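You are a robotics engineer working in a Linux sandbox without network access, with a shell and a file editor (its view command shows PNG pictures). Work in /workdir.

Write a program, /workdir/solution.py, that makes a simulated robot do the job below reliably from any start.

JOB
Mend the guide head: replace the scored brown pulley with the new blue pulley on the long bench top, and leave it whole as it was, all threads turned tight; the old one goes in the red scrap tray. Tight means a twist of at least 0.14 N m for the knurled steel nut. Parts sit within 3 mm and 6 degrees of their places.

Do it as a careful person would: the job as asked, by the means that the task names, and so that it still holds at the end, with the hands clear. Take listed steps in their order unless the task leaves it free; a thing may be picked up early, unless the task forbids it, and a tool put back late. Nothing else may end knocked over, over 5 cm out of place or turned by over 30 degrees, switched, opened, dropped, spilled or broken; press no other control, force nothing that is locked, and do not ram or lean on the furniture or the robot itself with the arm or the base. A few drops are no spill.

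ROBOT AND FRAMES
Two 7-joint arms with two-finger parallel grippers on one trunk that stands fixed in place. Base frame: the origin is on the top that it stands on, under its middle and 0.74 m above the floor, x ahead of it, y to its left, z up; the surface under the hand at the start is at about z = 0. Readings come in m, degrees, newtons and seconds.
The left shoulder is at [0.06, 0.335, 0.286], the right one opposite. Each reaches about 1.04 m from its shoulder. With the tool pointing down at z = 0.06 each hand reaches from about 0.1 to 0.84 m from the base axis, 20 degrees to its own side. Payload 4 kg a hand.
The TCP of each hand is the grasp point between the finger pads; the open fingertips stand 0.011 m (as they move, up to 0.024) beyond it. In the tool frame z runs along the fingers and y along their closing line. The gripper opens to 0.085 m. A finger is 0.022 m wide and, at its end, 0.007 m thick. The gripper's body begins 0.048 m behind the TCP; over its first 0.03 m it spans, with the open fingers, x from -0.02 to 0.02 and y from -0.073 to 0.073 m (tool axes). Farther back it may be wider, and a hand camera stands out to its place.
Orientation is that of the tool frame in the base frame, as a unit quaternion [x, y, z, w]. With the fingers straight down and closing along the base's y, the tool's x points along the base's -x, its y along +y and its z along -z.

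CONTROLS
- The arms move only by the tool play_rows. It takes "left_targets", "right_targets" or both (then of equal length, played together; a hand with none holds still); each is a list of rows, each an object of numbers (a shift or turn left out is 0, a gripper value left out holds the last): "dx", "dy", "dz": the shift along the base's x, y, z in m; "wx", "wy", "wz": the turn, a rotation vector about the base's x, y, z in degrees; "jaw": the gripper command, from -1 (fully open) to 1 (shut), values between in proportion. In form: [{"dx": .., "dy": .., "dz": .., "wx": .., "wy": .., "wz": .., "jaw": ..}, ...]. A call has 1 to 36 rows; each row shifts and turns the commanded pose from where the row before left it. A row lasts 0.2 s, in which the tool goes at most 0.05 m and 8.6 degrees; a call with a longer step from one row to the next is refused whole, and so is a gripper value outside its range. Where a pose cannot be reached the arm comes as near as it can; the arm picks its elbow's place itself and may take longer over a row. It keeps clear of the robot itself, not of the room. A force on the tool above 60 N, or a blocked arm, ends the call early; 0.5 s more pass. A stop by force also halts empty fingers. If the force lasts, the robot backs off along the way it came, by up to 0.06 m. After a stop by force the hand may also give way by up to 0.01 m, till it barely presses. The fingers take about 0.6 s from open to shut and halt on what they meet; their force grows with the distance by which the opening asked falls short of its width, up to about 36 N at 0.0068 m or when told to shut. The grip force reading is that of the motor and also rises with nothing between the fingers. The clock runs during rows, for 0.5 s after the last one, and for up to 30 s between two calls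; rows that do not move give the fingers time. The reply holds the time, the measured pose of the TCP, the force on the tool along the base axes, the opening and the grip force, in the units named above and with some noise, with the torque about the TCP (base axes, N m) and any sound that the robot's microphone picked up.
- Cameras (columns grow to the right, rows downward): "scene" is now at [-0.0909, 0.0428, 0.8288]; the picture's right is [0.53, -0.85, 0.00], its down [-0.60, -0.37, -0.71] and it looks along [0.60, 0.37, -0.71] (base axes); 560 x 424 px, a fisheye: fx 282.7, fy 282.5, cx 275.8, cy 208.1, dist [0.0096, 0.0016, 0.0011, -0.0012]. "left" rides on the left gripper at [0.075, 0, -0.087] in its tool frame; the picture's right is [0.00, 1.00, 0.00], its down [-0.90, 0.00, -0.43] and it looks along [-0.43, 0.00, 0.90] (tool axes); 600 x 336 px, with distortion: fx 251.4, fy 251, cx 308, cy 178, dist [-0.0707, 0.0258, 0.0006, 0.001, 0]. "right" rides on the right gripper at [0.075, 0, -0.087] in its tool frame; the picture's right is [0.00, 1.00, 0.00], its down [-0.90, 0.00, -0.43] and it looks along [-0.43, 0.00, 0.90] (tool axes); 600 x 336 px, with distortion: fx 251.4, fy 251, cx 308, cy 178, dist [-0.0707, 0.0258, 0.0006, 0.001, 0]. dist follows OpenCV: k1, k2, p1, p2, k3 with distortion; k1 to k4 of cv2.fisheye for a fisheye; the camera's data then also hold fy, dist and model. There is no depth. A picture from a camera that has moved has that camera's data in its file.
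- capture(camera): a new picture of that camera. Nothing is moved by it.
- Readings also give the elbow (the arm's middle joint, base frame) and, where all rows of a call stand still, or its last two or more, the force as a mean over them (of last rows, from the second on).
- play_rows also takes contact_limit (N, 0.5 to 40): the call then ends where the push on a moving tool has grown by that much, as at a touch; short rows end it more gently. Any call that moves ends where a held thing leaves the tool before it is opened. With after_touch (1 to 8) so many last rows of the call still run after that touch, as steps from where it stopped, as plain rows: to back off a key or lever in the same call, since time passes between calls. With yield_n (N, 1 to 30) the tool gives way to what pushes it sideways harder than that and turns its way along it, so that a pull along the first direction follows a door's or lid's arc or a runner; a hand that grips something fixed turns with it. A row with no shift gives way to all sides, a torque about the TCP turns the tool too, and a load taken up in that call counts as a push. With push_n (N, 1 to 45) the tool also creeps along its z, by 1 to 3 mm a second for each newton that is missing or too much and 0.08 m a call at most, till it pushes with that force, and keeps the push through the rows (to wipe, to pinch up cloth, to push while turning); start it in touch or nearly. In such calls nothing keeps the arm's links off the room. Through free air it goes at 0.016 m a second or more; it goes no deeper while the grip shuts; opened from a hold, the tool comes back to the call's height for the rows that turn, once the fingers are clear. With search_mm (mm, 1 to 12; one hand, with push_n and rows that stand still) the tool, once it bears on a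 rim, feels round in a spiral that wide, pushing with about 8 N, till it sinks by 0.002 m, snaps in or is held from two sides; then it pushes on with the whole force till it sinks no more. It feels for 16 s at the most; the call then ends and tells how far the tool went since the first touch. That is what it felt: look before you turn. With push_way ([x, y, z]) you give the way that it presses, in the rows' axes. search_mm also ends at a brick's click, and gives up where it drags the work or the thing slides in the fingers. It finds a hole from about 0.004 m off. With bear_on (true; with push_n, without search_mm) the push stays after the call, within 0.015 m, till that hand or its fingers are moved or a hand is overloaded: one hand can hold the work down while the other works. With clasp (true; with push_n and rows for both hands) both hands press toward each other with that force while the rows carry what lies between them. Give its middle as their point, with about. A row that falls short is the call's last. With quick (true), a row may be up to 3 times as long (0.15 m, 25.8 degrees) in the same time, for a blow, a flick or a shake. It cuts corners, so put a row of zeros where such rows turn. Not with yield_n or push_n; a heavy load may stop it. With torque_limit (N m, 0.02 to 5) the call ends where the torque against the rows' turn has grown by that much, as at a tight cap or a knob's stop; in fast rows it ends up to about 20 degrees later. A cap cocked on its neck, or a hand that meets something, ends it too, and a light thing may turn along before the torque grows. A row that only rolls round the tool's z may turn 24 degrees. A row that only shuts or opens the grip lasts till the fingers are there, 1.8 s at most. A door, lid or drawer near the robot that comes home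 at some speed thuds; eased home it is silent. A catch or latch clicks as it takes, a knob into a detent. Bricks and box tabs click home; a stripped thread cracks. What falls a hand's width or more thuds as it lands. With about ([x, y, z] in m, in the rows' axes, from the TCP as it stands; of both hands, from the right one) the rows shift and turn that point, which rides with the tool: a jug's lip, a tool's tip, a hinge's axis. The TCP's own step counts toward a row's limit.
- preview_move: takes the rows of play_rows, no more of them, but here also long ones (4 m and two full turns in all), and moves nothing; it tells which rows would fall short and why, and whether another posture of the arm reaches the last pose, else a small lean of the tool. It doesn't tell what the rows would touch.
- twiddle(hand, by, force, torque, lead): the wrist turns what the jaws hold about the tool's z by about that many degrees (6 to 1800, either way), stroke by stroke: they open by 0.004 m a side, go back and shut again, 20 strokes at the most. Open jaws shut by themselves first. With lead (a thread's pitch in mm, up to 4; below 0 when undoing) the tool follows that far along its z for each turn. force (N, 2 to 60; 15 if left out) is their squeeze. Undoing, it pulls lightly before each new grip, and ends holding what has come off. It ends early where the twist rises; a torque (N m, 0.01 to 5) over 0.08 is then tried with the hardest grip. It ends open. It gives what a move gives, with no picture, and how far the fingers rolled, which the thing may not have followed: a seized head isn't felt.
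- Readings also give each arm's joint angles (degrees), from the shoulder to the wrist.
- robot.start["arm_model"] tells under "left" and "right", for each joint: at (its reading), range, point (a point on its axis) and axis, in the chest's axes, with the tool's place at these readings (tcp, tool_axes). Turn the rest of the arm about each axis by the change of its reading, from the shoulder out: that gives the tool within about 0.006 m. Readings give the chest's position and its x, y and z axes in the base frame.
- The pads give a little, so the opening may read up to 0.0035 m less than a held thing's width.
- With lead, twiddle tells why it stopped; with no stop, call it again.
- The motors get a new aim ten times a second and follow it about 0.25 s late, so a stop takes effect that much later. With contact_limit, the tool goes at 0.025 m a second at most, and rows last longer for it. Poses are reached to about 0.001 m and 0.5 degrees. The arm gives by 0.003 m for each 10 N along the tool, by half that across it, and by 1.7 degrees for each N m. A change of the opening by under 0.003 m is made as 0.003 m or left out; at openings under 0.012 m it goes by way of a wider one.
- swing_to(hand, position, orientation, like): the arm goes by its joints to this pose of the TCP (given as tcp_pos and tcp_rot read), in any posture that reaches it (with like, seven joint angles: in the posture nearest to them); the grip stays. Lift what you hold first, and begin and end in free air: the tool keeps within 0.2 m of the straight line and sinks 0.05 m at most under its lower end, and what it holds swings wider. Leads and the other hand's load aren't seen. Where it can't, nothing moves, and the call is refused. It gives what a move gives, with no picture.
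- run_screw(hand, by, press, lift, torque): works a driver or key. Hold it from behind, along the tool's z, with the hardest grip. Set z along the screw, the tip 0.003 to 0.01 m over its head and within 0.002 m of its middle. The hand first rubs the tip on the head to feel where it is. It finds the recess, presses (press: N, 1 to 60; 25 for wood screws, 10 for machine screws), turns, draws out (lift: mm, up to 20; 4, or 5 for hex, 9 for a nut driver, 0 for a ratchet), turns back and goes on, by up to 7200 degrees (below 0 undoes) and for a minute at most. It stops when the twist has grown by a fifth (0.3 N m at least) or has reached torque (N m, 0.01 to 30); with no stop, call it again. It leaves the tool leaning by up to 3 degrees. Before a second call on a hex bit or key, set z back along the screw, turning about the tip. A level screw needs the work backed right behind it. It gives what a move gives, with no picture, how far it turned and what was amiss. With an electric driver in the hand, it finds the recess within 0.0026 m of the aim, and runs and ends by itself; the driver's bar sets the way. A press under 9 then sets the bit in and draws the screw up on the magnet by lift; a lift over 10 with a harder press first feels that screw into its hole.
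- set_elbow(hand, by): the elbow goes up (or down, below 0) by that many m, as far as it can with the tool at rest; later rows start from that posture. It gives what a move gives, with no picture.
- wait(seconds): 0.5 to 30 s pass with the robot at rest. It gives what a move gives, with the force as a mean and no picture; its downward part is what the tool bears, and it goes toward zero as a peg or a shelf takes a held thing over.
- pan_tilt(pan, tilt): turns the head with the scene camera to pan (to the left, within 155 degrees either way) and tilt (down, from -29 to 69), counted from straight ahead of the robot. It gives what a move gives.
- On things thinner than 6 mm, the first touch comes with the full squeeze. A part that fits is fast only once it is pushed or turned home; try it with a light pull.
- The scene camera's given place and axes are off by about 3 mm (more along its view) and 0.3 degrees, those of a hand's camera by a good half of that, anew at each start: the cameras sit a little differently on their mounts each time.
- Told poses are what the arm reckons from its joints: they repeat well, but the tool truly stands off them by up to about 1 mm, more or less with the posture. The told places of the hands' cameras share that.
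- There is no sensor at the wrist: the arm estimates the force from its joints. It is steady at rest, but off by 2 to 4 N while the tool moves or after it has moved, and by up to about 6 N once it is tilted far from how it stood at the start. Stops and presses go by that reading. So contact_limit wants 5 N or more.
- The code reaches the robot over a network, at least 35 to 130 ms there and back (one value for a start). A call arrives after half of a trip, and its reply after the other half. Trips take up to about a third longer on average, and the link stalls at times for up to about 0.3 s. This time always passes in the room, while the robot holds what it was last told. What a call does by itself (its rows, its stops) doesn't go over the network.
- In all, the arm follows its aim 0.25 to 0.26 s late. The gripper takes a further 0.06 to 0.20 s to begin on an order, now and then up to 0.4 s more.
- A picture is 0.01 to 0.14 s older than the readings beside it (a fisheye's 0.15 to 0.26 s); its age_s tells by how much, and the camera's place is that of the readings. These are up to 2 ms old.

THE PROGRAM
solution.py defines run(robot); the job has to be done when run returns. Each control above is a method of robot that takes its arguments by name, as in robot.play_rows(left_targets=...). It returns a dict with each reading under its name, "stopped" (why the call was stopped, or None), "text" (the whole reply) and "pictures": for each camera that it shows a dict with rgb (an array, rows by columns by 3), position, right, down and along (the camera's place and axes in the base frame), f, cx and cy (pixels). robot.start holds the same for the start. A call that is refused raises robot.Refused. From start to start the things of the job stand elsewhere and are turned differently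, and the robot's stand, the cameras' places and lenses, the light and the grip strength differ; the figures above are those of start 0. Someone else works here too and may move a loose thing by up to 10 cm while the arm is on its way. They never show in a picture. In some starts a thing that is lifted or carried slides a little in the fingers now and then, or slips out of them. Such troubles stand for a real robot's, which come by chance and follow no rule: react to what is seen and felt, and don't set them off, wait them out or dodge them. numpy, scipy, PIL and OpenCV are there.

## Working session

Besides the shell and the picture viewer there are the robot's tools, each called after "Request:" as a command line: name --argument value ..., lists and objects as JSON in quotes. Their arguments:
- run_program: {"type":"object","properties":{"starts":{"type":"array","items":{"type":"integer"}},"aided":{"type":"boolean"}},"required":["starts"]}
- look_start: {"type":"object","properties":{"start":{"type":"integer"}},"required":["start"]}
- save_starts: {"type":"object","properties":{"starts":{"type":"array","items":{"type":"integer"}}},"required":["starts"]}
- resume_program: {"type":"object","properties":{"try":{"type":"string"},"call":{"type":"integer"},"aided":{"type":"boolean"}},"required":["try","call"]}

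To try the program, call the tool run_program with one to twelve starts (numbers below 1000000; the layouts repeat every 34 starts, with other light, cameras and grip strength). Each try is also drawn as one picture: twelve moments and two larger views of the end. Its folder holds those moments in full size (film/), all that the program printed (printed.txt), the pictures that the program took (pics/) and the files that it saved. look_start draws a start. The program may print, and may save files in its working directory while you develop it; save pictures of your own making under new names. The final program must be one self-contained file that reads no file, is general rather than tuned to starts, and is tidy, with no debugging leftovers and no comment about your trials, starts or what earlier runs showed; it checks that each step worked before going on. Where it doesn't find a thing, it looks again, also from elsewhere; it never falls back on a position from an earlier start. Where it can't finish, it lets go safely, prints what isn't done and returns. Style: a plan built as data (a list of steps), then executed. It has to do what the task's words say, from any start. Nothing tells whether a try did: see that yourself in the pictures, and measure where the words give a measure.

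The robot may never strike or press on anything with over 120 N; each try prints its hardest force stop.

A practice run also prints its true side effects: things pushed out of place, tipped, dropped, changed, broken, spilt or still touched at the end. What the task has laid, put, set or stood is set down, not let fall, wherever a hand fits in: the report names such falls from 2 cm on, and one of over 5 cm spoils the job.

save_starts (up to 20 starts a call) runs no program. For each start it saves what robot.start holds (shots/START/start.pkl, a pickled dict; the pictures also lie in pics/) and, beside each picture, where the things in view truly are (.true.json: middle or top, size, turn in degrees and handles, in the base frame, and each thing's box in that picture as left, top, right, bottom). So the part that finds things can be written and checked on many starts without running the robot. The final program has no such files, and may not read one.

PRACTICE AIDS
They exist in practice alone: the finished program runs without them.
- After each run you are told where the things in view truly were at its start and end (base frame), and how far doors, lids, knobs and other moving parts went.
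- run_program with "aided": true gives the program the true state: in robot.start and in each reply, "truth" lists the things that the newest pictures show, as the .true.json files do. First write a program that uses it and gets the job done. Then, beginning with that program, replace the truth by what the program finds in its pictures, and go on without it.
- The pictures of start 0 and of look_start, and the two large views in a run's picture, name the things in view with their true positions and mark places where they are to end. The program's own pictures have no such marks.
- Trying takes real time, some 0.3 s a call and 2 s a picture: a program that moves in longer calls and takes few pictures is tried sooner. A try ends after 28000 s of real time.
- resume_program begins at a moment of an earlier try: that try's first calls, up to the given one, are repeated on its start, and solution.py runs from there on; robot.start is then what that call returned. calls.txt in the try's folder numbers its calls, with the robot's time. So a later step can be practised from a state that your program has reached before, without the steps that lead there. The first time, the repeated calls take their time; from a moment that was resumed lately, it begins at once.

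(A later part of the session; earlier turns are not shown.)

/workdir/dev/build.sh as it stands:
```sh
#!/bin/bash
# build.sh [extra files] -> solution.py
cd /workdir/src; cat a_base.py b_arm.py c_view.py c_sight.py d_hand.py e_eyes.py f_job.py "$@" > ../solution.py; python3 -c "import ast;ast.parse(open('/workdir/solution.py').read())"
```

Request:
run_program --starts '[148,149,150,151,152,153,154,155,156,157,158,159]'

```text
start 148: the program ran to its end; ended at 714 s after 351 calls; force stops 0; side effects: none; picture: runs/031_start148/film.png
truly, at the start (base frame, m): blue pulley middle [0.379, 0.393, 0.039], turned -135.0 degrees; blue pulley middle [0.261, 0.085, 0.009], turned -57.0 degrees; blue pulley middle [0.286, 0.3, 0.039], turned -135.0 degrees; black bridge bar middle [0.332, 0.346, 0.065], turned -135.0 degrees; knurled steel nut middle [0.379, 0.393, 0.078], turned -135.0 degrees; knurled steel nut middle [0.286, 0.3, 0.078], turned -135.0 degrees; yellow axle cap middle [0.332, 0.346, 0.077], turned -135.0 degrees; scored brown pulley middle [0.332, 0.346, 0.039], turned -135.0 degrees; head scrap top [0.544, 0.502, 0.004], turned -135.0 degrees; leaflet middle [0.554, 0.247, 0.133], turned -138.0 degrees; red scrap tray middle [0.544, 0.502, 0.018], turned -135.0 degrees
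truly, at the end (base frame, m): blue pulley middle [0.379, 0.393, 0.039], turned -135.0 degrees; blue pulley middle [0.332, 0.346, 0.039], turned -58.0 degrees; blue pulley middle [0.286, 0.3, 0.039], turned -135.0 degrees; brass spacer middle [0.286, 0.3, 0.054], turned -135.0 degrees; black bridge bar middle [0.333, 0.346, 0.065], turned -135.0 degrees; knurled steel nut middle [0.379, 0.393, 0.078], turned -54.0 degrees; knurled steel nut middle [0.286, 0.3, 0.078], turned -54.0 degrees; yellow axle cap middle [0.332, 0.346, 0.077], turned -135.0 degrees; scored brown pulley middle [0.542, 0.503, 0.013], turned -75.0 degrees; head scrap top [0.544, 0.502, 0.004], turned -135.0 degrees; leaflet middle [0.554, 0.247, 0.133], turned -138.0 degrees; red scrap tray middle [0.544, 0.502, 0.018], turned -135.0 degrees
The guide head is mended.

start 149: the program ran to its end; ended at 744 s after 360 calls; force stops 0; side effects: none; picture: runs/031_start149/film.png
truly, at the start (base frame, m): blue pulley middle [0.379, 0.393, 0.039], turned -135.0 degrees; blue pulley middle [0.129, 0.209, 0.009], turned -170.0 degrees; blue pulley middle [0.286, 0.3, 0.039], turned -135.0 degrees; brass spacer middle [0.286, 0.3, 0.054], turned -135.0 degrees; black bridge bar middle [0.332, 0.346, 0.065], turned -135.0 degrees; knurled steel nut middle [0.379, 0.393, 0.078], turned -135.0 degrees; knurled steel nut middle [0.286, 0.3, 0.078], turned -135.0 degrees; yellow axle cap middle [0.332, 0.346, 0.077], turned -135.0 degrees; scored brown pulley middle [0.332, 0.346, 0.039], turned -135.0 degrees; head scrap top [0.544, 0.502, 0.004], turned -135.0 degrees; leaflet middle [0.478, 0.095, 0.133], turned -116.0 degrees; red scrap tray middle [0.544, 0.502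, 0.018], turned -135.0 degrees
truly, at the end (base frame, m): blue pulley middle [0.379, 0.393, 0.039], turned -135.0 degrees; blue pulley middle [0.333, 0.346, 0.039], turned -94.0 degrees; blue pulley middle [0.286, 0.3, 0.039], turned -135.0 degrees; brass spacer middle [0.286, 0.3, 0.054], turned -135.0 degrees; black bridge bar middle [0.333, 0.346, 0.065], turned -135.0 degrees; knurled steel nut middle [0.379, 0.393, 0.078], turned -53.0 degrees; knurled steel nut middle [0.286, 0.3, 0.078], turned -51.0 degrees; yellow axle cap middle [0.332, 0.346, 0.077], turned -134.0 degrees; scored brown pulley middle [0.545, 0.503, 0.013], turned 165.0 degrees; head scrap top [0.544, 0.502, 0.004], turned -135.0 degrees; leaflet middle [0.478, 0.095, 0.133], turned -116.0 degrees; red scrap tray middle [0.544, 0.502, 0.018], turned -135.0 degrees
The guide head is mended.

start 150: the program ran to its end; ended at 877 s after 434 calls; force stops 0; side effects: none; picture: runs/031_start150/film.png
truly, at the start (base frame, m): blue pulley middle [0.379, 0.393, 0.039], turned -135.0 degrees; blue pulley middle [0.09, 0.195, 0.009], turned -177.0 degrees; blue pulley middle [0.286, 0.3, 0.039], turned -135.0 degrees; brass spacer middle [0.286, 0.3, 0.054], turned -135.0 degrees; black bridge bar middle [0.332, 0.346, 0.065], turned -135.0 degrees; knurled steel nut middle [0.379, 0.393, 0.078], turned -135.0 degrees; knurled steel nut middle [0.286, 0.3, 0.078], turned -135.0 degrees; yellow axle cap middle [0.332, 0.346, 0.077], turned -135.0 degrees; scored brown pulley middle [0.332, 0.346, 0.039], turned -135.0 degrees; head scrap top [0.544, 0.502, 0.004], turned -135.0 degrees; leaflet middle [0.483, 0.112, 0.133], turned -139.0 degrees; red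 scrap tray middle [0.544, 0.502, 0.018], turned -135.0 degrees
truly, at the end (base frame, m): blue pulley middle [0.379, 0.393, 0.039], turned -135.0 degrees; blue pulley middle [0.332, 0.346, 0.039], turned -118.0 degrees; blue pulley middle [0.286, 0.3, 0.039], turned -135.0 degrees; black bridge bar middle [0.333, 0.346, 0.065], turned -135.0 degrees; knurled steel nut middle [0.379, 0.393, 0.078], turned -40.0 degrees; knurled steel nut middle [0.286, 0.3, 0.078], turned -55.0 degrees; yellow axle cap middle [0.332, 0.346, 0.077], turned -134.0 degrees; scored brown pulley middle [0.545, 0.503, 0.013], turned 170.0 degrees; head scrap top [0.544, 0.502, 0.004], turned -135.0 degrees; leaflet middle [0.483, 0.112, 0.133], turned -139.0 degrees; red scrap tray middle [0.544, 0.502, 0.018], turned -135.0 degrees
the far nut jammed before it was down
The guide head is mended.

start 151: the program ran to its end; ended at 772 s after 387 calls; force stops 0; side effects: none; picture: runs/031_start151/film.png
truly, at the start (base frame, m): blue pulley middle [0.379, 0.464, 0.039], turned -135.0 degrees; brass spacer middle [0.379, 0.464, 0.054], turned -135.0 degrees; blue pulley middle [0.152, 0.283, 0.009], turned 61.0 degrees; brass spacer middle [0.332, 0.417, 0.054], turned -135.0 degrees; blue pulley middle [0.286, 0.371, 0.039], turned -135.0 degrees; brass spacer middle [0.286, 0.371, 0.054], turned -135.0 degrees; black bridge bar middle [0.332, 0.417, 0.065], turned -135.0 degrees; knurled steel nut middle [0.379, 0.464, 0.078], turned -135.0 degrees; knurled steel nut middle [0.286, 0.371, 0.078], turned -135.0 degrees; yellow axle cap middle [0.332, 0.417, 0.077], turned -135.0 degrees; scored brown pulley middle [0.332, 0.417, 0.039], turned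 -135.0 degrees; head scrap top [0.544, 0.573, 0.004], turned -135.0 degrees; red scrap tray middle [0.544, 0.573, 0.018], turned -135.0 degrees; leaflet middle [0.564, 0.315, 0.133], turned -143.0 degrees
truly, at the end (base frame, m): blue pulley middle [0.379, 0.464, 0.039], turned -135.0 degrees; blue pulley middle [0.332, 0.417, 0.039], turned 0.0 degrees; blue pulley middle [0.286, 0.371, 0.039], turned -135.0 degrees; brass spacer middle [0.286, 0.37, 0.054], turned -135.0 degrees; black bridge bar middle [0.333, 0.418, 0.065], turned -135.0 degrees; knurled steel nut middle [0.379, 0.464, 0.078], turned -53.0 degrees; knurled steel nut middle [0.286, 0.371, 0.078], turned -49.0 degrees; yellow axle cap middle [0.332, 0.417, 0.077], turned -136.0 degrees; scored brown pulley middle [0.544, 0.574, 0.013], turned -75.0 degrees; head scrap top [0.544, 0.573, 0.004], turned -135.0 degrees; leaflet middle [0.564, 0.315, 0.133], turned -143.0 degrees; red scrap tray middle [0.544, 0.573, 0.018], turned -135.0 degrees
the new pulley slipped out of the fingers
The guide head is mended.

start 152: the program ran to its end; ended at 709 s after 349 calls; force stops 0; side effects: none; picture: runs/031_start152/film.png
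truly, at the start (base frame, m): blue pulley middle [0.379, 0.393, 0.039], turned -135.0 degrees; blue pulley middle [0.408, 0.279, 0.009], turned -8.0 degrees; blue pulley middle [0.286, 0.3, 0.039], turned -135.0 degrees; brass spacer middle [0.286, 0.3, 0.054], turned -135.0 degrees; black bridge bar middle [0.332, 0.346, 0.065], turned -135.0 degrees; knurled steel nut middle [0.379, 0.393, 0.078], turned -135.0 degrees; knurled steel nut middle [0.286, 0.3, 0.078], turned -135.0 degrees; yellow axle cap middle [0.332, 0.346, 0.077], turned -135.0 degrees; scored brown pulley middle [0.332, 0.346, 0.039], turned -135.0 degrees; head scrap top [0.544, 0.502, 0.004], turned -135.0 degrees; red scrap tray middle [0.544, 0.502, 0.018], turned -135.0 degrees; leaflet middle [0.578, 0.185, 0.133], turned -139.0 degrees
truly, at the end (base frame, m): blue pulley middle [0.379, 0.393, 0.039], turned -135.0 degrees; blue pulley middle [0.332, 0.346, 0.039], turned -8.0 degrees; blue pulley middle [0.286, 0.3, 0.039], turned -135.0 degrees; brass spacer middle [0.286, 0.3, 0.054], turned -135.0 degrees; black bridge bar middle [0.333, 0.346, 0.065], turned -135.0 degrees; knurled steel nut middle [0.379, 0.393, 0.078], turned -27.0 degrees; knurled steel nut middle [0.286, 0.3, 0.078], turned -44.0 degrees; yellow axle cap middle [0.332, 0.346, 0.077], turned -135.0 degrees; scored brown pulley middle [0.546, 0.502, 0.013], turned -75.0 degrees; head scrap top [0.544, 0.502, 0.004], turned -135.0 degrees; leaflet middle [0.578, 0.185, 0.133], turned -139.0 degrees; red scrap tray middle [0.544, 0.502, 0.018], turned -135.0 degrees
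The guide head is mended.

start 153: the program ran to its end; ended at 802 s after 394 calls; force stops 0; side effects: none; picture: runs/031_start153/film.png
truly, at the start (base frame, m): blue pulley middle [0.379, 0.464, 0.039], turned -135.0 degrees; brass spacer middle [0.379, 0.464, 0.054], turned -135.0 degrees; blue pulley middle [0.234, 0.281, 0.009], turned 74.0 degrees; brass spacer middle [0.332, 0.417, 0.054], turned -135.0 degrees; blue pulley middle [0.286, 0.371, 0.039], turned -135.0 degrees; brass spacer middle [0.286, 0.371, 0.054], turned -135.0 degrees; black bridge bar middle [0.332, 0.417, 0.065], turned -135.0 degrees; knurled steel nut middle [0.379, 0.464, 0.078], turned -135.0 degrees; knurled steel nut middle [0.286, 0.371, 0.078], turned -135.0 degrees; yellow axle cap middle [0.332, 0.417, 0.077], turned -135.0 degrees; scored brown pulley middle [0.332, 0.417, 0.039], turned -135.0 degrees; head scrap top [0.544, 0.573, 0.004], turned -135.0 degrees; red scrap tray middle [0.544, 0.573, 0.018], turned -135.0 degrees; leaflet middle [0.608, 0.322, 0.133], turned -123.0 degrees
truly, at the end (base frame, m): blue pulley middle [0.379, 0.464, 0.039], turned -135.0 degrees; blue pulley middle [0.332, 0.417, 0.039], turned 89.0 degrees; blue pulley middle [0.286, 0.371, 0.039], turned -135.0 degrees; brass spacer middle [0.286, 0.371, 0.054], turned -135.0 degrees; black bridge bar middle [0.332, 0.418, 0.065], turned -135.0 degrees; knurled steel nut middle [0.379, 0.464, 0.078], turned -40.0 degrees; knurled steel nut middle [0.286, 0.371, 0.078], turned -56.0 degrees; yellow axle cap middle [0.332, 0.417, 0.077], turned -136.0 degrees; scored brown pulley middle [0.544, 0.573, 0.013], turned -75.0 degrees; head scrap top [0.544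, 0.573, 0.004], turned -135.0 degrees; leaflet middle [0.608, 0.322, 0.133], turned -123.0 degrees; red scrap tray middle [0.544, 0.573, 0.018], turned -135.0 degrees
the fingers did not find the near nut
The guide head is mended.

start 154: the program ran to its end; ended at 949 s after 415 calls; force stops 0; side effects: none; picture: runs/031_start154/film.png
truly, at the start (base frame, m): blue pulley middle [0.344, 0.429, 0.039], turned -135.0 degrees; brass spacer middle [0.344, 0.429, 0.054], turned -135.0 degrees; blue pulley middle [0.184, 0.243, 0.009], turned -101.0 degrees; brass spacer middle [0.297, 0.382, 0.054], turned -135.0 degrees; blue pulley middle [0.25, 0.335, 0.039], turned -135.0 degrees; brass spacer middle [0.25, 0.335, 0.054], turned -135.0 degrees; black bridge bar middle [0.297, 0.382, 0.065], turned -135.0 degrees; knurled steel nut middle [0.344, 0.429, 0.078], turned -135.0 degrees; knurled steel nut middle [0.25, 0.335, 0.078], turned -135.0 degrees; yellow axle cap middle [0.297, 0.382, 0.077], turned -135.0 degrees; scored brown pulley middle [0.297, 0.382, 0.039], turned -135.0 degrees; head scrap top [0.509, 0.537, 0.004], turned -135.0 degrees; red scrap tray middle [0.509, 0.537, 0.018], turned -135.0 degrees; leaflet middle [0.55, 0.292, 0.133], turned -145.0 degrees
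truly, at the end (base frame, m): blue pulley middle [0.344, 0.429, 0.039], turned -135.0 degrees; blue pulley middle [0.297, 0.382, 0.039], turned -161.0 degrees; blue pulley middle [0.25, 0.335, 0.039], turned -135.0 degrees; brass spacer middle [0.25, 0.335, 0.054], turned -135.0 degrees; black bridge bar middle [0.297, 0.382, 0.065], turned -135.0 degrees; knurled steel nut middle [0.344, 0.429, 0.078], turned -45.0 degrees; knurled steel nut middle [0.25, 0.335, 0.078], turned -98.0 degrees; yellow axle cap middle [0.297, 0.382, 0.077], turned -133.0 degrees; scored brown pulley middle [0.51, 0.538, 0.013], turned -75.0 degrees; head scrap top [0.509, 0.537, 0.004], turned -135.0 degrees; leaflet middle [0.55, 0.292, 0.133], turned -145.0 degrees; red scrap tray middle [0.509, 0.537, 0.018], turned -135.0 degrees
the fingers did not find the far nut
The guide head is mended.

start 155: the program ran to its end; ended at 1240 s after 644 calls; force stops 0; side effects: none; picture: runs/031_start155/film.png
truly, at the start (base frame, m): blue pulley middle [0.379, 0.393, 0.039], turned -135.0 degrees; blue pulley middle [0.354, 0.277, 0.009], turned -150.0 degrees; blue pulley middle [0.286, 0.3, 0.039], turned -135.0 degrees; black bridge bar middle [0.332, 0.346, 0.065], turned -135.0 degrees; knurled steel nut middle [0.379, 0.393, 0.078], turned -135.0 degrees; knurled steel nut middle [0.286, 0.3, 0.078], turned -135.0 degrees; yellow axle cap middle [0.332, 0.346, 0.077], turned -135.0 degrees; scored brown pulley middle [0.332, 0.346, 0.039], turned -135.0 degrees; head scrap top [0.544, 0.502, 0.004], turned -135.0 degrees; leaflet middle [0.456, 0.122, 0.133], turned -144.0 degrees; red scrap tray middle [0.544, 0.502, 0.018], turned -135.0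 degrees
truly, at the end (base frame, m): blue pulley middle [0.379, 0.393, 0.039], turned -135.0 degrees; blue pulley middle [0.332, 0.346, 0.039], turned 120.0 degrees; blue pulley middle [0.286, 0.3, 0.039], turned -135.0 degrees; brass spacer middle [0.286, 0.3, 0.054], turned -135.0 degrees; black bridge bar middle [0.333, 0.347, 0.065], turned -135.0 degrees; knurled steel nut middle [0.379, 0.393, 0.078], turned -76.0 degrees; knurled steel nut middle [0.286, 0.3, 0.078], turned -87.0 degrees; yellow axle cap middle [0.332, 0.346, 0.077], turned -135.0 degrees; scored brown pulley middle [0.542, 0.503, 0.013], turned -75.0 degrees; head scrap top [0.544, 0.502, 0.004], turned -135.0 degrees; leaflet middle [0.456, 0.122, 0.133], turned -144.0 degrees; red scrap tray middle [0.544, 0.502, 0.018], turned -135.0 degrees
the near nut slipped out of the fingers
the near nut slipped out of the fingers
the far nut slipped out of the fingers
The guide head is mended.

start 156: the program ran to its end; ended at 781 s after 392 calls; force stops 0; side effects: none; picture: runs/031_start156/film.png
truly, at the start (base frame, m): blue pulley middle [0.379, 0.393, 0.039], turned -135.0 degrees; blue pulley middle [0.219, 0.206, 0.009], turned 21.0 degrees; blue pulley middle [0.286, 0.3, 0.039], turned -135.0 degrees; black bridge bar middle [0.332, 0.346, 0.065], turned -135.0 degrees; knurled steel nut middle [0.379, 0.393, 0.078], turned -135.0 degrees; knurled steel nut middle [0.286, 0.3, 0.078], turned -135.0 degrees; yellow axle cap middle [0.332, 0.346, 0.077], turned -135.0 degrees; scored brown pulley middle [0.332, 0.346, 0.039], turned -135.0 degrees; head scrap top [0.544, 0.502, 0.004], turned -135.0 degrees; leaflet middle [0.543, 0.192, 0.133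], turned -128.0 degrees; red scrap tray middle [0.544, 0.502, 0.018], turned -135.0 degrees
truly, at the end (base frame, m): blue pulley middle [0.379, 0.393, 0.039], turned -135.0 degrees; blue pulley middle [0.332, 0.346, 0.039], turned 81.0 degrees; blue pulley middle [0.286, 0.3, 0.039], turned -135.0 degrees; black bridge bar middle [0.332, 0.346, 0.065], turned -135.0 degrees; knurled steel nut middle [0.379, 0.393, 0.078], turned -64.0 degrees; knurled steel nut middle [0.286, 0.3, 0.078], turned -54.0 degrees; yellow axle cap middle [0.332, 0.346, 0.077], turned -138.0 degrees; scored brown pulley middle [0.544, 0.502, 0.013], turned 165.0 degrees; head scrap top [0.544, 0.502, 0.004], turned -135.0 degrees; leaflet middle [0.543, 0.192, 0.133], turned -128.0 degrees; red scrap tray middle [0.544, 0.502, 0.018], turned -135.0 degrees
the old pulley slipped out of the fingers
The guide head is mended.

start 157: the program ran to its end; ended at 1095 s after 509 calls; force stops 0; side effects: none; picture: runs/031_start157/film.png
truly, at the start (base frame, m): blue pulley middle [0.379, 0.393, 0.039], turned -135.0 degrees; blue pulley middle [0.032, 0.238, 0.009], turned 141.0 degrees; blue pulley middle [0.286, 0.3, 0.039], turned -135.0 degrees; brass spacer middle [0.286, 0.3, 0.054], turned -135.0 degrees; black bridge bar middle [0.332, 0.346, 0.065], turned -135.0 degrees; knurled steel nut middle [0.379, 0.393, 0.078], turned -135.0 degrees; knurled steel nut middle [0.286, 0.3, 0.078], turned -135.0 degrees; yellow axle cap middle [0.332, 0.346, 0.077], turned -135.0 degrees; scored brown pulley middle [0.332, 0.346, 0.039], turned -135.0 degrees; head scrap top [0.544, 0.502, 0.004], turned -135.0 degrees; leaflet middle [0.51, 0.152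, 0.133], turned -143.0 degrees; red scrap tray middle [0.544, 0.502, 0.018], turned -135.0 degrees
truly, at the end (base frame, m): blue pulley middle [0.379, 0.393, 0.039], turned -135.0 degrees; blue pulley middle [0.332, 0.346, 0.039], turned -94.0 degrees; blue pulley middle [0.286, 0.3, 0.039], turned -135.0 degrees; brass spacer middle [0.286, 0.3, 0.054], turned -135.0 degrees; black bridge bar middle [0.333, 0.347, 0.065], turned -135.0 degrees; knurled steel nut middle [0.379, 0.393, 0.078], turned -137.0 degrees; knurled steel nut middle [0.286, 0.3, 0.078], turned -55.0 degrees; yellow axle cap middle [0.332, 0.346, 0.077], turned -134.0 degrees; scored brown pulley middle [0.545, 0.502, 0.013], turned 165.0 degrees; head scrap top [0.544, 0.502, 0.004], turned -135.0 degrees; leaflet middle [0.51, 0.152, 0.133], turned -143.0 degrees; red scrap tray middle [0.544, 0.502, 0.018], turned -135.0 degrees
the bridge slipped out of the fingers
the bridge found no bare bench to stand on
the bridge found no bare bench to stand on
it found no way there; nothing moved
the far nut is not where it was
The guide head is mended.

start 158: the program ran to its end; ended at 1095 s after 543 calls; force stops 0; side effects: none; picture: runs/031_start158/film.png
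truly, at the start (base frame, m): blue pulley middle [0.414, 0.429, 0.039], turned -135.0 degrees; blue pulley middle [0.184, 0.253, 0.009], turned -116.0 degrees; blue pulley middle [0.321, 0.335, 0.039], turned -135.0 degrees; brass spacer middle [0.321, 0.335, 0.054], turned -135.0 degrees; black bridge bar middle [0.368, 0.382, 0.065], turned -135.0 degrees; knurled steel nut middle [0.414, 0.429, 0.078], turned -135.0 degrees; knurled steel nut middle [0.321, 0.335, 0.078], turned -135.0 degrees; yellow axle cap middle [0.368, 0.382, 0.077], turned -135.0 degrees; scored brown pulley middle [0.368, 0.382, 0.039], turned -135.0 degrees; head scrap top [0.58, 0.537, 0.004], turned -135.0 degrees; leaflet middle [0.519, 0.128, 0.133], turned -137.0 degrees; red scrap tray middle [0.58, 0.537, 0.018], turned -135.0 degrees
truly, at the end (base frame, m): blue pulley middle [0.414, 0.429, 0.039], turned -135.0 degrees; blue pulley middle [0.368, 0.382, 0.039], turned -41.0 degrees; blue pulley middle [0.321, 0.335, 0.039], turned -135.0 degrees; black bridge bar middle [0.368, 0.381, 0.065], turned -135.0 degrees; knurled steel nut middle [0.414, 0.429, 0.078], turned -37.0 degrees; knurled steel nut middle [0.321, 0.335, 0.078], turned -40.0 degrees; yellow axle cap middle [0.368, 0.382, 0.077], turned 143.0 degrees; scored brown pulley middle [0.581, 0.538, 0.013], turned 165.0 degrees; head scrap top [0.58, 0.537, 0.004], turned -135.0 degrees; leaflet middle [0.519, 0.128, 0.133], turned -137.0 degrees; red scrap tray middle [0.58, 0.537, 0.018], turned -135.0 degrees
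the bridge slipped out of the fingers
the bridge found no bare bench to stand on
the bridge found no bare bench to stand on
the bridge slipped out of the fingers
the spacer slipped out of the fingers
the spacer is not where it was
The guide head is mended.

start 159: the program ran to its end; ended at 780 s after 383 calls; force stops 0; side effects: none; picture: runs/031_start159/film.png
truly, at the start (base frame, m): blue pulley middle [0.379, 0.393, 0.039], turned -135.0 degrees; blue pulley middle [0.225, 0.37, 0.009], turned 131.0 degrees; blue pulley middle [0.286, 0.3, 0.039], turned -135.0 degrees; black bridge bar middle [0.332, 0.346, 0.065], turned -135.0 degrees; knurled steel nut middle [0.379, 0.393, 0.078], turned -135.0 degrees; knurled steel nut middle [0.286, 0.3, 0.078], turned -135.0 degrees; yellow axle cap middle [0.332, 0.346, 0.077], turned -135.0 degrees; scored brown pulley middle [0.332, 0.346, 0.039], turned -135.0 degrees; head scrap top [0.544, 0.502, 0.004], turned -135.0 degrees; leaflet middle [0.541, 0.174, 0.133], turned -135.0 degrees; red scrap tray middle [0.544, 0.502, 0.018], turned -135.0 degrees
truly, at the end (base frame, m): blue pulley middle [0.379, 0.393, 0.039], turned -135.0 degrees; blue pulley middle [0.333, 0.346, 0.039], turned 133.0 degrees; blue pulley middle [0.286, 0.3, 0.039], turned -135.0 degrees; brass spacer middle [0.286, 0.3, 0.054], turned -135.0 degrees; black bridge bar middle [0.333, 0.347, 0.065], turned -135.0 degrees; knurled steel nut middle [0.379, 0.393, 0.078], turned -49.0 degrees; knurled steel nut middle [0.286, 0.3, 0.078], turned -52.0 degrees; yellow axle cap middle [0.332, 0.346, 0.077], turned -136.0 degrees; scored brown pulley middle [0.544, 0.501, 0.013], turned -75.0 degrees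; head scrap top [0.544, 0.502, 0.004], turned -135.0 degrees; leaflet middle [0.541, 0.174, 0.133], turned -135.0 degrees; red scrap tray middle [0.544, 0.502, 0.018], turned -135.0 degrees
the new pulley is not where it was
The guide head is mended.
```

View /workdir/runs/031_start157/film.png

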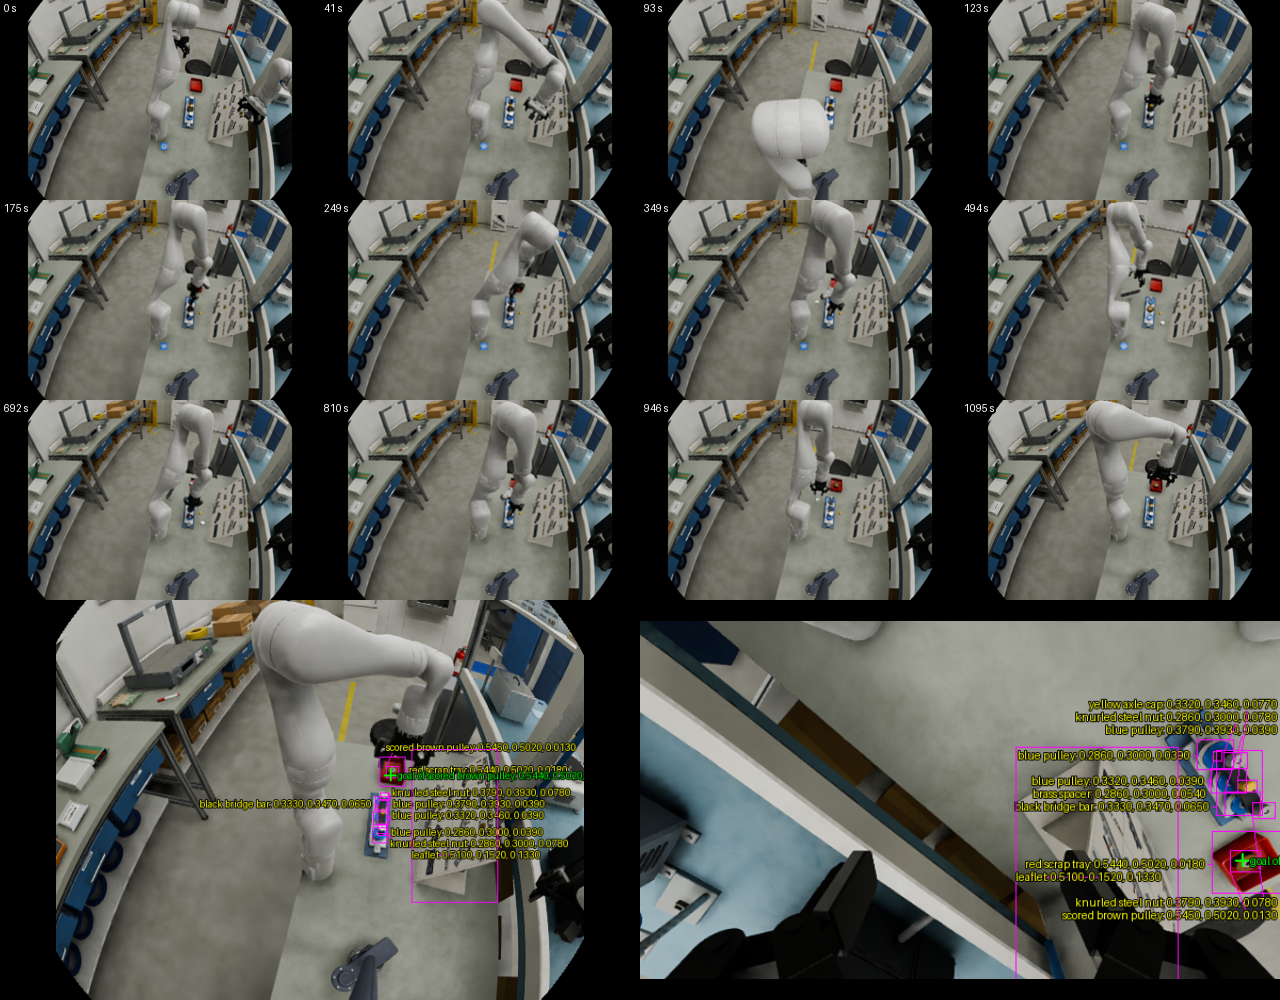

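```bash
cd /workdir; cp solution.py dev/fallback2.py; dev/build.sh z_debug.py; sed -n 1,5p runs/031_start157/calls.txt; grep -n swing runs/031_start15*/calls.txt
```

```text
1 2.5 s play_rows
2 2.6 s preview_move
3 6.6 s play_rows
4 6.7 s capture
5 6.8 s preview_move
runs/031_start157/calls.txt:38:38 64.9 s swing_to
runs/031_start157/calls.txt:270:270 649.2 s swing_to
```

Request:
run_program --starts '[150,153,154,157,158]' --aided true

```text
start 150: the program ran to its end; ended at 1003 s after 517 calls; force stops 0; side effects: none; picture: runs/032_start150/film.png
truly, at the start (base frame, m): blue pulley middle [0.379, 0.393, 0.039], turned -135.0 degrees; blue pulley middle [0.09, 0.195, 0.009], turned -177.0 degrees; blue pulley middle [0.286, 0.3, 0.039], turned -135.0 degrees; brass spacer middle [0.286, 0.3, 0.054], turned -135.0 degrees; black bridge bar middle [0.332, 0.346, 0.065], turned -135.0 degrees; knurled steel nut middle [0.379, 0.393, 0.078], turned -135.0 degrees; knurled steel nut middle [0.286, 0.3, 0.078], turned -135.0 degrees; yellow axle cap middle [0.332, 0.346, 0.077], turned -135.0 degrees; scored brown pulley middle [0.332, 0.346, 0.039], turned -135.0 degrees; head scrap top [0.544, 0.502, 0.004], turned -135.0 degrees; leaflet middle [0.483, 0.112, 0.133], turned -139.0 degrees; red scrap tray middle [0.544, 0.502, 0.018], turned -135.0 degrees
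truly, at the end (base frame, m): blue pulley middle [0.379, 0.393, 0.039], turned -135.0 degrees; blue pulley middle [0.333, 0.346, 0.039], turned -119.0 degrees; blue pulley middle [0.286, 0.3, 0.039], turned -135.0 degrees; brass spacer middle [0.286, 0.3, 0.054], turned -135.0 degrees; black bridge bar middle [0.332, 0.347, 0.065], turned -135.0 degrees; knurled steel nut middle [0.379, 0.393, 0.078], turned -18.0 degrees; knurled steel nut middle [0.286, 0.3, 0.078], turned -55.0 degrees; yellow axle cap middle [0.332, 0.346, 0.077], turned -98.0 degrees; scored brown pulley middle [0.546, 0.502, 0.013], turned 165.0 degrees; head scrap top [0.544, 0.502, 0.004], turned -135.0 degrees; leaflet middle [0.483, 0.112, 0.133], turned -139.0 degrees; red scrap tray middle [0.544, 0.502, 0.018], turned -135.0 degrees
the far nut slipped out of the fingers
the far nut slipped out of the fingers
The guide head is mended.

start 153: the program ran to its end; ended at 741 s after 360 calls; force stops 0; side effects: none; picture: runs/032_start153/film.png
truly, at the start (base frame, m): blue pulley middle [0.379, 0.464, 0.039], turned -135.0 degrees; brass spacer middle [0.379, 0.464, 0.054], turned -135.0 degrees; blue pulley middle [0.234, 0.281, 0.009], turned 74.0 degrees; brass spacer middle [0.332, 0.417, 0.054], turned -135.0 degrees; blue pulley middle [0.286, 0.371, 0.039], turned -135.0 degrees; brass spacer middle [0.286, 0.371, 0.054], turned -135.0 degrees; black bridge bar middle [0.332, 0.417, 0.065], turned -135.0 degrees; knurled steel nut middle [0.379, 0.464, 0.078], turned -135.0 degrees; knurled steel nut middle [0.286, 0.371, 0.078], turned -135.0 degrees; yellow axle cap middle [0.332, 0.417, 0.077], turned -135.0 degrees; scored brown pulley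 middle [0.332, 0.417, 0.039], turned -135.0 degrees; head scrap top [0.544, 0.573, 0.004], turned -135.0 degrees; red scrap tray middle [0.544, 0.573, 0.018], turned -135.0 degrees; leaflet middle [0.608, 0.322, 0.133], turned -123.0 degrees
truly, at the end (base frame, m): blue pulley middle [0.379, 0.464, 0.039], turned -135.0 degrees; blue pulley middle [0.333, 0.417, 0.039], turned 90.0 degrees; blue pulley middle [0.286, 0.371, 0.039], turned -135.0 degrees; brass spacer middle [0.286, 0.371, 0.054], turned -135.0 degrees; black bridge bar middle [0.332, 0.418, 0.065], turned -135.0 degrees; knurled steel nut middle [0.379, 0.464, 0.078], turned -56.0 degrees; knurled steel nut middle [0.286, 0.371, 0.078], turned -50.0 degrees; yellow axle cap middle [0.332, 0.417, 0.077], turned -136.0 degrees; scored brown pulley middle [0.545, 0.575, 0.013], turned -75.0 degrees; head scrap top [0.544, 0.573, 0.004], turned -135.0 degrees; leaflet middle [0.608, 0.322, 0.133], turned -123.0 degrees; red scrap tray middle [0.544, 0.573, 0.018], turned -135.0 degrees
The guide head is mended.

start 154: the program ran to its end; ended at 958 s after 417 calls; force stops 0; side effects: none; picture: runs/032_start154/film.png
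truly, at the start (base frame, m): blue pulley middle [0.344, 0.429, 0.039], turned -135.0 degrees; brass spacer middle [0.344, 0.429, 0.054], turned -135.0 degrees; blue pulley middle [0.184, 0.243, 0.009], turned -101.0 degrees; brass spacer middle [0.297, 0.382, 0.054], turned -135.0 degrees; blue pulley middle [0.25, 0.335, 0.039], turned -135.0 degrees; brass spacer middle [0.25, 0.335, 0.054], turned -135.0 degrees; black bridge bar middle [0.297, 0.382, 0.065], turned -135.0 degrees; knurled steel nut middle [0.344, 0.429, 0.078], turned -135.0 degrees; knurled steel nut middle [0.25, 0.335, 0.078], turned -135.0 degrees; yellow axle cap middle [0.297, 0.382, 0.077], turned -135.0 degrees; scored brown pulley middle [0.297, 0.382, 0.039], turned -135.0 degrees; head scrap top [0.509, 0.537, 0.004], turned -135.0 degrees; red scrap tray middle [0.509, 0.537, 0.018], turned -135.0 degrees; leaflet middle [0.55, 0.292, 0.133], turned -145.0 degrees
truly, at the end (base frame, m): blue pulley middle [0.344, 0.429, 0.039], turned -135.0 degrees; blue pulley middle [0.297, 0.382, 0.039], turned -178.0 degrees; blue pulley middle [0.25, 0.335, 0.039], turned -135.0 degrees; brass spacer middle [0.25, 0.335, 0.054], turned -135.0 degrees; black bridge bar middle [0.298, 0.382, 0.065], turned -135.0 degrees; knurled steel nut middle [0.344, 0.429, 0.078], turned -54.0 degrees; knurled steel nut middle [0.25, 0.335, 0.078], turned -80.0 degrees; yellow axle cap middle [0.297, 0.382, 0.077], turned 112.0 degrees; scored brown pulley middle [0.51, 0.537, 0.013], turned 159.0 degrees; head scrap top [0.509, 0.537, 0.004], turned -135.0 degrees; leaflet middle [0.55, 0.292, 0.133], turned -145.0 degrees; red scrap tray middle [0.509, 0.537, 0.018], turned -135.0 degrees
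the fingers met something above the bridge
The guide head is mended.

start 157: the program ran to its end; ended at 900 s after 409 calls; force stops 0; side effects: none; picture: runs/032_start157/film.png
truly, at the start (base frame, m): blue pulley middle [0.379, 0.393, 0.039], turned -135.0 degrees; blue pulley middle [0.032, 0.238, 0.009], turned 141.0 degrees; blue pulley middle [0.286, 0.3, 0.039], turned -135.0 degrees; brass spacer middle [0.286, 0.3, 0.054], turned -135.0 degrees; black bridge bar middle [0.332, 0.346, 0.065], turned -135.0 degrees; knurled steel nut middle [0.379, 0.393, 0.078], turned -135.0 degrees; knurled steel nut middle [0.286, 0.3, 0.078], turned -135.0 degrees; yellow axle cap middle [0.332, 0.346, 0.077], turned -135.0 degrees; scored brown pulley middle [0.332, 0.346, 0.039], turned -135.0 degrees; head scrap top [0.544, 0.502, 0.004], turned -135.0 degrees; leaflet middle [0.51, 0.152, 0.133], turned -143.0 degrees; red scrap tray middle [0.544, 0.502, 0.018], turned -135.0 degrees
truly, at the end (base frame, m): blue pulley middle [0.379, 0.393, 0.039], turned -135.0 degrees; blue pulley middle [0.333, 0.346, 0.039], turned -99.0 degrees; blue pulley middle [0.286, 0.3, 0.039], turned -135.0 degrees; brass spacer middle [0.286, 0.3, 0.054], turned -135.0 degrees; black bridge bar middle [0.332, 0.346, 0.065], turned -135.0 degrees; knurled steel nut middle [0.379, 0.393, 0.078], turned -60.0 degrees; knurled steel nut middle [0.286, 0.3, 0.078], turned -56.0 degrees; yellow axle cap middle [0.332, 0.346, 0.077], turned -136.0 degrees; scored brown pulley middle [0.544, 0.502, 0.013], turned 165.0 degrees; head scrap top [0.544, 0.502, 0.004], turned -135.0 degrees; leaflet middle [0.51, 0.152, 0.133], turned -143.0 degrees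; red scrap tray middle [0.544, 0.502, 0.018], turned -135.0 degrees
the old pulley slipped out of the fingers
The guide head is mended.

start 158: the program ran to its end; ended at 980 s after 487 calls; force stops 0; side effects: none; picture: runs/032_start158/film.png
truly, at the start (base frame, m): blue pulley middle [0.414, 0.429, 0.039], turned -135.0 degrees; blue pulley middle [0.184, 0.253, 0.009], turned -116.0 degrees; blue pulley middle [0.321, 0.335, 0.039], turned -135.0 degrees; brass spacer middle [0.321, 0.335, 0.054], turned -135.0 degrees; black bridge bar middle [0.368, 0.382, 0.065], turned -135.0 degrees; knurled steel nut middle [0.414, 0.429, 0.078], turned -135.0 degrees; knurled steel nut middle [0.321, 0.335, 0.078], turned -135.0 degrees; yellow axle cap middle [0.368, 0.382, 0.077], turned -135.0 degrees; scored brown pulley middle [0.368, 0.382, 0.039], turned -135.0 degrees; head scrap top [0.58, 0.537, 0.004], turned -135.0 degrees; leaflet middle [0.519, 0.128, 0.133], turned -137.0 degrees; red scrap tray middle [0.58, 0.537, 0.018], turned -135.0 degrees
truly, at the end (base frame, m): blue pulley middle [0.414, 0.428, 0.039], turned -135.0 degrees; blue pulley middle [0.368, 0.381, 0.039], turned -41.0 degrees; blue pulley middle [0.321, 0.335, 0.039], turned -135.0 degrees; brass spacer middle [0.321, 0.335, 0.054], turned -135.0 degrees; black bridge bar middle [0.368, 0.382, 0.065], turned -135.0 degrees; knurled steel nut middle [0.414, 0.429, 0.078], turned -113.0 degrees; knurled steel nut middle [0.321, 0.335, 0.078], turned -38.0 degrees; yellow axle cap middle [0.368, 0.382, 0.077], turned -138.0 degrees; scored brown pulley middle [0.582, 0.537, 0.013], turned -75.0 degrees; head scrap top [0.58, 0.537, 0.004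], turned -135.0 degrees; leaflet middle [0.519, 0.128, 0.133], turned -137.0 degrees; red scrap tray middle [0.58, 0.537, 0.018], turned -135.0 degrees
the far nut slipped out of the fingers
The guide head is mended.
```

```bash
cd /workdir; awk '{printf "%s:%s:%s ", $1, $2, substr($4,1,4)} END{print ""}' runs/031_start150/calls.txt | tr ' ' '\n' | sed -n 280,375p | tr '\n' ' '; echo; echo; grep -vE 'PIC' runs/032_start157/log.txt | sed -n 25,75p | cut -c1-210
```

```text
280:569.4:play 281:570.4:play 282:571.8:play 283:572.8:play 284:575.2:play 285:577.2:play 286:577.3:capt 287:577.5:prev 288:580.3:play 289:580.4:capt 290:581.4:play 291:583.8:play 292:585.0:play 293:586.7:play 294:586.8:prev 295:589.7:play 296:592.1:play 297:595.6:play 298:598.7:play 299:599.9:play 300:602.2:play 301:605.4:play 302:606.3:play 303:609.1:play 304:613.2:play 305:614.9:play 306:617.6:play 307:620.8:play 308:622.0:play 309:625.1:play 310:628.5:play 311:629.6:play 312:632.0:play 313:635.2:play 314:636.1:play 315:637.7:play 316:639.3:play 317:640.3:play 318:641.7:play 319:643.7:play 320:644.7:play 321:646.3:play 322:648.0:play 323:649.2:play 324:650.6:play 325:652.6:play 326:652.7:prev 327:656.9:play 328:657.7:play 329:660.0:play 330:661.2:play 331:664.3:play 332:667.9:play 333:671.1:play 334:674.7:play 335:678.0:play 336:681.6:play 337:684.8:play 338:688.4:play 339:691.7:play 340:695.4:play 341:698.6:play 342:702.3:play 343:705.5:play 344:707.0:play 345:708.0:play 346:710.8:set_ 347:710.8:prev 348:713.8:play 349:715.4:play 350:717.6:play 351:719.8:play 352:720.0:prev 353:721.4:play 354:721.4:capt 355:722.4:play 356:724.6:play 357:725.6:play 358:727.2:play 359:727.3:prev 360:730.2:play 361:732.5:play 362:734.9:play 363:738.1:play 364:739.3:play 365:741.6:play 366:745.0:play 367:746.1:play 368:748.5:play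 369:751.6:play 370:752.8:play 371:755.2:play 372:758.4:play 373:759.3:play 374:761.7:play 375:765.0:play 

   41 t75.7 n13 [0.0654, 0.2051, 0.0704] y-224.7 l-40.0 F [0.2, 1.3, -0.2] Tz 0.12 w 0.0851 0.1 j [38, 43, -32, 133, 8, 47, -32] el 0.5961 sag0.02   
   44 t83.4 n33 [-0.1849, 0.1929, 0.1788] y-206.1 l-30.3 F [0.9, 2.0, 0.2] Tz 0.18 w 0.0851 0.0 j [66, 14, -58, 137, -32, 36, -71] el 0.6949 sag0.01   
   45 t93.2 n32 [-0.0852, 0.1909, 0.0829] y72.7 l-34.0 F [-0.5, -0.7, 0.1] Tz -0.13 w 0.0851 0.0 j [129, 35, 8, 123, -14, 57, -2] el 0.6291 sag-0.00   
   46 t96.2 n12 [-0.0173, 0.2265, 0.0713] y15.0 l-40.1 F [-0.1, -2.0, 0.4] Tz 0.1 w 0.0851 0.0 j [151, 38, 2, 132, 12, 49, 4] el 0.6182 sag-0.00   
 V identify <new pulley lost None t0> -> <new pulley lost [0.0327, 0.2382, 0.009] t0> cpu2.4
 E search <new pulley loose [0.0327, 0.2382, 0.009] t0> -> None cpu3.4
  TRUE new pulley err mm [0.7, 0.2, -0.0] tilt 0 est 0
STEP take_off cap
   49 t106.8 n33 [0.0139, 0.1961, 0.2749] y14.6 l-19.1 F [-0.3, -0.1, 0.6] Tz 0.16 w 0.0315 0.0 j [141, -10, 8, 125, 11, 82, 29] el 0.701 sag0.00   
   50 t116.0 n32 [0.199, 0.2917, 0.1736] y-136.3 l-6.1 F [-0.5, 1.3, 0.8] Tz 0.15 w 0.0315 0.0 j [9, -8, 3, 143, -5, 50, -46] el 0.7021 sag0.00   
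   51 t118.9 n12 [0.3314, 0.3459, 0.166] y-135.0 l-0.0 F [0.2, 1.7, 0.9] Tz -0.07 w 0.0315 0.1 j [3, 7, 8, 129, -1, 44, -40] el 0.7029 sag0.00   
 H reach_for <cap fitted [0.332, 0.346, 0.0765] t0> -> G([0.332, 0.346, 0.096] y-135 l0) w0.018 rest0 tilt0.0 True cpu0.2
   52 t119.9 n2 [0.3317, 0.3458, 0.1358] y-135.0 l0.2 F [-1.0, 2.3, 0.5] Tz -0.01 w 0.0315 0.1 j [2, 11, 7, 132, -2, 36, -38] el 0.698 sag0.00   
   53 t122.1 n8 [0.332, 0.3456, 0.0958] y-135.0 l0.2 F [-0.6, 1.3, 0.4] Tz 0.12 w 0.0315 0.2 j [2, 18, 6, 136, -4, 26, -36] el 0.6861 sag0.00  {'contact_limit': 8} 
   54 t123.3 n1 [0.3318, 0.3459, 0.0961] y-135.0 l0.2 F [-1.5, 2.4, 1.0] Tz 0.1 w 0.0188 40.9 j [2, 18, 6, 136, -4, 27, -37] el 0.686 sag0.00   
 H close_on <cap fitted [0.332, 0.346, 0.0765] t0> G([0.332, 0.346, 0.096] y-135 l0) w0.018 rest0 tilt0.0 True -> None cpu0.0
   55 t124.5 n3 [0.3316, 0.3456, 0.1163] y-135.0 l0.2 F [-0.2, 0.7, 0.2] Tz -0.05 w 0.0188 40.8 j [2, 14, 7, 134, -4, 32, -38] el 0.693 sag0.00   ['heard: pop']
   57 t128.0 n11 [0.3881, 0.2894, 0.0665] y-195.1 l0.1 F [0.3, 0.4, 0.4] Tz -0.06 w 0.0188 40.4 j [1, 28, -7, 127, 7, 26, 1] el 0.6581 sag0.00   
 H approach  -> ([0.3885, 0.2894, 0.027] y-195 l0) cpu0.5
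   58 t129.6 n3 [0.3885, 0.2892, 0.0419] y-195.1 l0.1 F [0.2, 1.3, 0.0] Tz 0.02 w 0.0188 40.6 j [2, 32, -6, 128, 8, 21, 0] el 0.644 sag0.00  {'contact_limit': 8} 
   59 t131.7 n7 [0.3893, 0.2893, 0.0267] y-195.1 l0.1 F [1.4, 2.5, -0.4] Tz 0.01 w 0.0188 40.3 j [3, 34, -5, 128, 8, 18, 0] el 0.6351 sag0.00  {'contact_limit': 5} ["stopped in row 7 (left hand): the force on t
 H lower_to ([0.3885, 0.2894, 0.027] y-195 l0) -> -0.0003 cpu0.0
   60 t133.7 n6 [0.3886, 0.2895, 0.0971] y-195.1 l0.2 F [1.5, 1.2, -0.4] Tz 0.0 w 0.0329 0.2 j [1, 23, -8, 125, 6, 32, 2] el 0.673 sag0.00   
STEP unscrew far nut
 J stroke_for <far nut fitted [0.3787, 0.3926, 0.078] t0> -> G([0.3787, 0.3926, 0.098] y-210 l0) w0.024 rest0 tilt0.0 True 140.0 cpu0.1
   62 t136.4 n9 [0.3785, 0.3927, 0.168] y-209.7 l0.0 F [0.0, 1.4, -0.1] Tz 0.04 w 0.0388 0.0 j [-18, 14, -8, 120, 3, 46, 38] el 0.695 sag0.00   
 H reach_for <far nut fitted [0.3787, 0.3926, 0.078] t0> -> G([0.3787, 0.3926, 0.098] y-210 l0) w0.024 rest0 tilt0.0 True cpu0.0
   63 t137.2 n1 [0.3788, 0.3922, 0.1371] y-210.2 l-0.1 F [0.8, 1.8, -0.6] Tz 0.07 w 0.0388 0.0 j [-18, 18, -8, 123, 4, 40, 38] el 0.6871 sag0.00   
   64 t139.7 n9 [0.3783, 0.3922, 0.0972] y-210.2 l-0.1 F [0.4, 0.4, 0.7] Tz 0.12 w 0.0388 0.0 j [-17, 23, -7, 126, 5, 32, 36] el 0.6741 sag0.00  {'contact_limit': 8} 
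   65 t140.9 n1 [0.3788, 0.3931, 0.0976] y-210.1 l-0.1 F [1.5, 2.5, 0.6] Tz 0.13 w 0.0239 41.1 j [-17, 23, -7, 126, 5, 32, 36] el 0.6741 sag0.00   
 H close_on <far nut fitted [0.3787, 0.3926, 0.078] t0> G([0.3787, 0.3926, 0.098] y-210 l0) w0.024 rest0 tilt0.0 True -> None cpu0.0
   66 t143.8 n11 [0.3793, 0.3926, 0.0986] y-70.2 l-0.2 F [2.1, 2.4, -8.6] Tz -0.05 w 0.0239 40.7 j [42, 52, 88, 128, -60, 67, -31] el 0.5369 sag0.14   
   67 t147.0 n9 [0.379, 0.3924, 0.0985] y-210.1 l-0.3 F [-0.9, 1.2, 0.4] Tz -0.01 w 0.0352 0.0 j [-16, 23, -7, 126, 6, 32, 35] el 0.6749 sag0.00   
   68 t150.4 n11 [0.3789, 0.3928, 0.0994] y-70.0 l0.0 F [2.5, 3.4, -5.8] Tz -0.06 w 0.0249 40.7 j [42, 52, 88, 128, -60, 66, -32] el 0.5391 sag0.14   
   69 t153.7 n9 [0.3788, 0.3924, 0.0988] y-210.3 l-0.3 F [-0.9, 1.0, -0.1] Tz 0.04 w 0.0355 0.0 j [-17, 23, -8, 126, 6, 32, 35] el 0.6739 sag0.00   
   70 t157.1 n11 [0.3793, 0.3927, 0.1] y-70.2 l0.1 F [2.1, 4.0, -6.5] Tz -0.1 w 0.0249 40.3 j [42, 52, 88, 128, -59, 66, -32] el 0.54 sag0.14   
   71 t160.5 n9 [0.3797, 0.3929, 0.1] y-210.6 l-0.3 F [0.4, 1.4, 0.7] Tz -0.07 w 0.0355 0.0 j [-17, 23, -8, 125, 6, 32, 35] el 0.675 sag0.00   
   72 t163.7 n11 [0.3792, 0.3928, 0.1005] y-70.2 l-0.3 F [1.8, 4.3, -6.3] Tz -0.1 w 0.0243 40.6 j [42, 51, 88, 128, -59, 66, -32] el 0.5429 sag0.13   
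   73 t166.8 n9 [0.3795, 0.3926, 0.0996] y-210.3 l-0.1 F [-0.2, 1.5, -1.4] Tz 0.1 w 0.0352 0.1 j [-18, 23, -8, 126, 6, 32, 35] el 0.6749 sag0.00   
   74 t170.2 n11 [0.3794, 0.3924, 0.1003] y-70.3 l-0.3 F [1.1, 3.1, -8.1] Tz 0.05 w 0.0249 40.6 j [42, 51, 87, 128, -59, 66, -32] el 0.5439 sag0.13   
   75 t173.5 n9 [0.3789, 0.3922, 0.1004] y-210.3 l-0.1 F [0.8, 0.8, 0.5] Tz -0.02 w 0.0355 0.1 j [-18, 22, -9, 126, 7, 32, 34] el 0.6749 sag0.00   
   76 t176.7 n11 [0.3792, 0.3927, 0.1019] y-70.3 l-0.2 F [3.2, 4.5, -4.7] Tz 0.08 w 0.0243 40.1 j [42, 51, 87, 128, -59, 66, -32] el 0.5461 sag0.13   
   77 t179.9 n9 [0.3791, 0.3923, 0.1012] y-210.2 l-0.3 F [0.4, 0.9, -0.8] Tz 0.11 w 0.0352 0.1 j [-18, 22, -9, 125, 7, 33, 34] el 0.6751 sag0.00   
   78 t183.1 n11 [0.3792, 0.3927, 0.1019] y-70.2 l-0.3 F [1.3, 2.1, -6.1] Tz -0.08 w 0.0249 40.7 j [42, 51, 87, 128, -59, 66, -32] el 0.5471 sag0.13   
   79 t186.2 n9 [0.3786, 0.3934, 0.1013] y-210.4 l-0.3 F [1.2, 0.8, -0.2] Tz 0.09 w 0.0355 0.1 j [-18, 22, -9, 125, 7, 33, 35] el 0.675 sag0.00   
   80 t189.4 n11 [0.379, 0.3931, 0.102] y-70.3 l-0.0 F [3.0, 4.2, -8.3] Tz 0.1 w 0.0249 40.9 j [42, 51, 87, 128, -58, 65, -33] el 0.548 sag0.13   
   81 t192.9 n9 [0.3789, 0.3926, 0.1014] y-210.4 l-0.3 F [0.2, 1.2, 0.5] Tz 0.05 w 0.0355 0.1 j [-19, 22, -10, 125, 8, 33, 34] el 0.6751 sag0.00   
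   82 t196.1 n11 [0.3789, 0.3928, 0.1025] y-70.0 l-0.1 F [3.0, 4.1, -8.5] Tz 0.06 w 0.0239 40.9 j [42, 50, 87, 128, -58, 65, -33] el 0.5501 sag0.13   
   83 t199.3 n9 [0.3786, 0.3932, 0.1025] y-210.5 l-0.1 F [0.4, 1.0, 0.6] Tz -0.09 w 0.0352 0.0 j [-19, 22, -10, 125, 7, 33, 34] el 0.6759 sag0.00   
   84 t202.7 n11 [0.3792, 0.3923, 0.1035] y-70.2 l-0.1 F [2.3, 1.4, -6.1] Tz -0.03 w 0.0249 41.0 j [42, 50, 87, 128, -58, 65, -33] el 0.5519 sag0.13   
   85 t205.9 n9 [0.3788, 0.3924, 0.1031] y-210.2 l0.0 F [0.4, 0.1, -1.0] Tz 0.01 w 0.0355 0.1 j [-19, 22, -10, 126, 7, 33, 34] el 0.6762 sag0.00   
```

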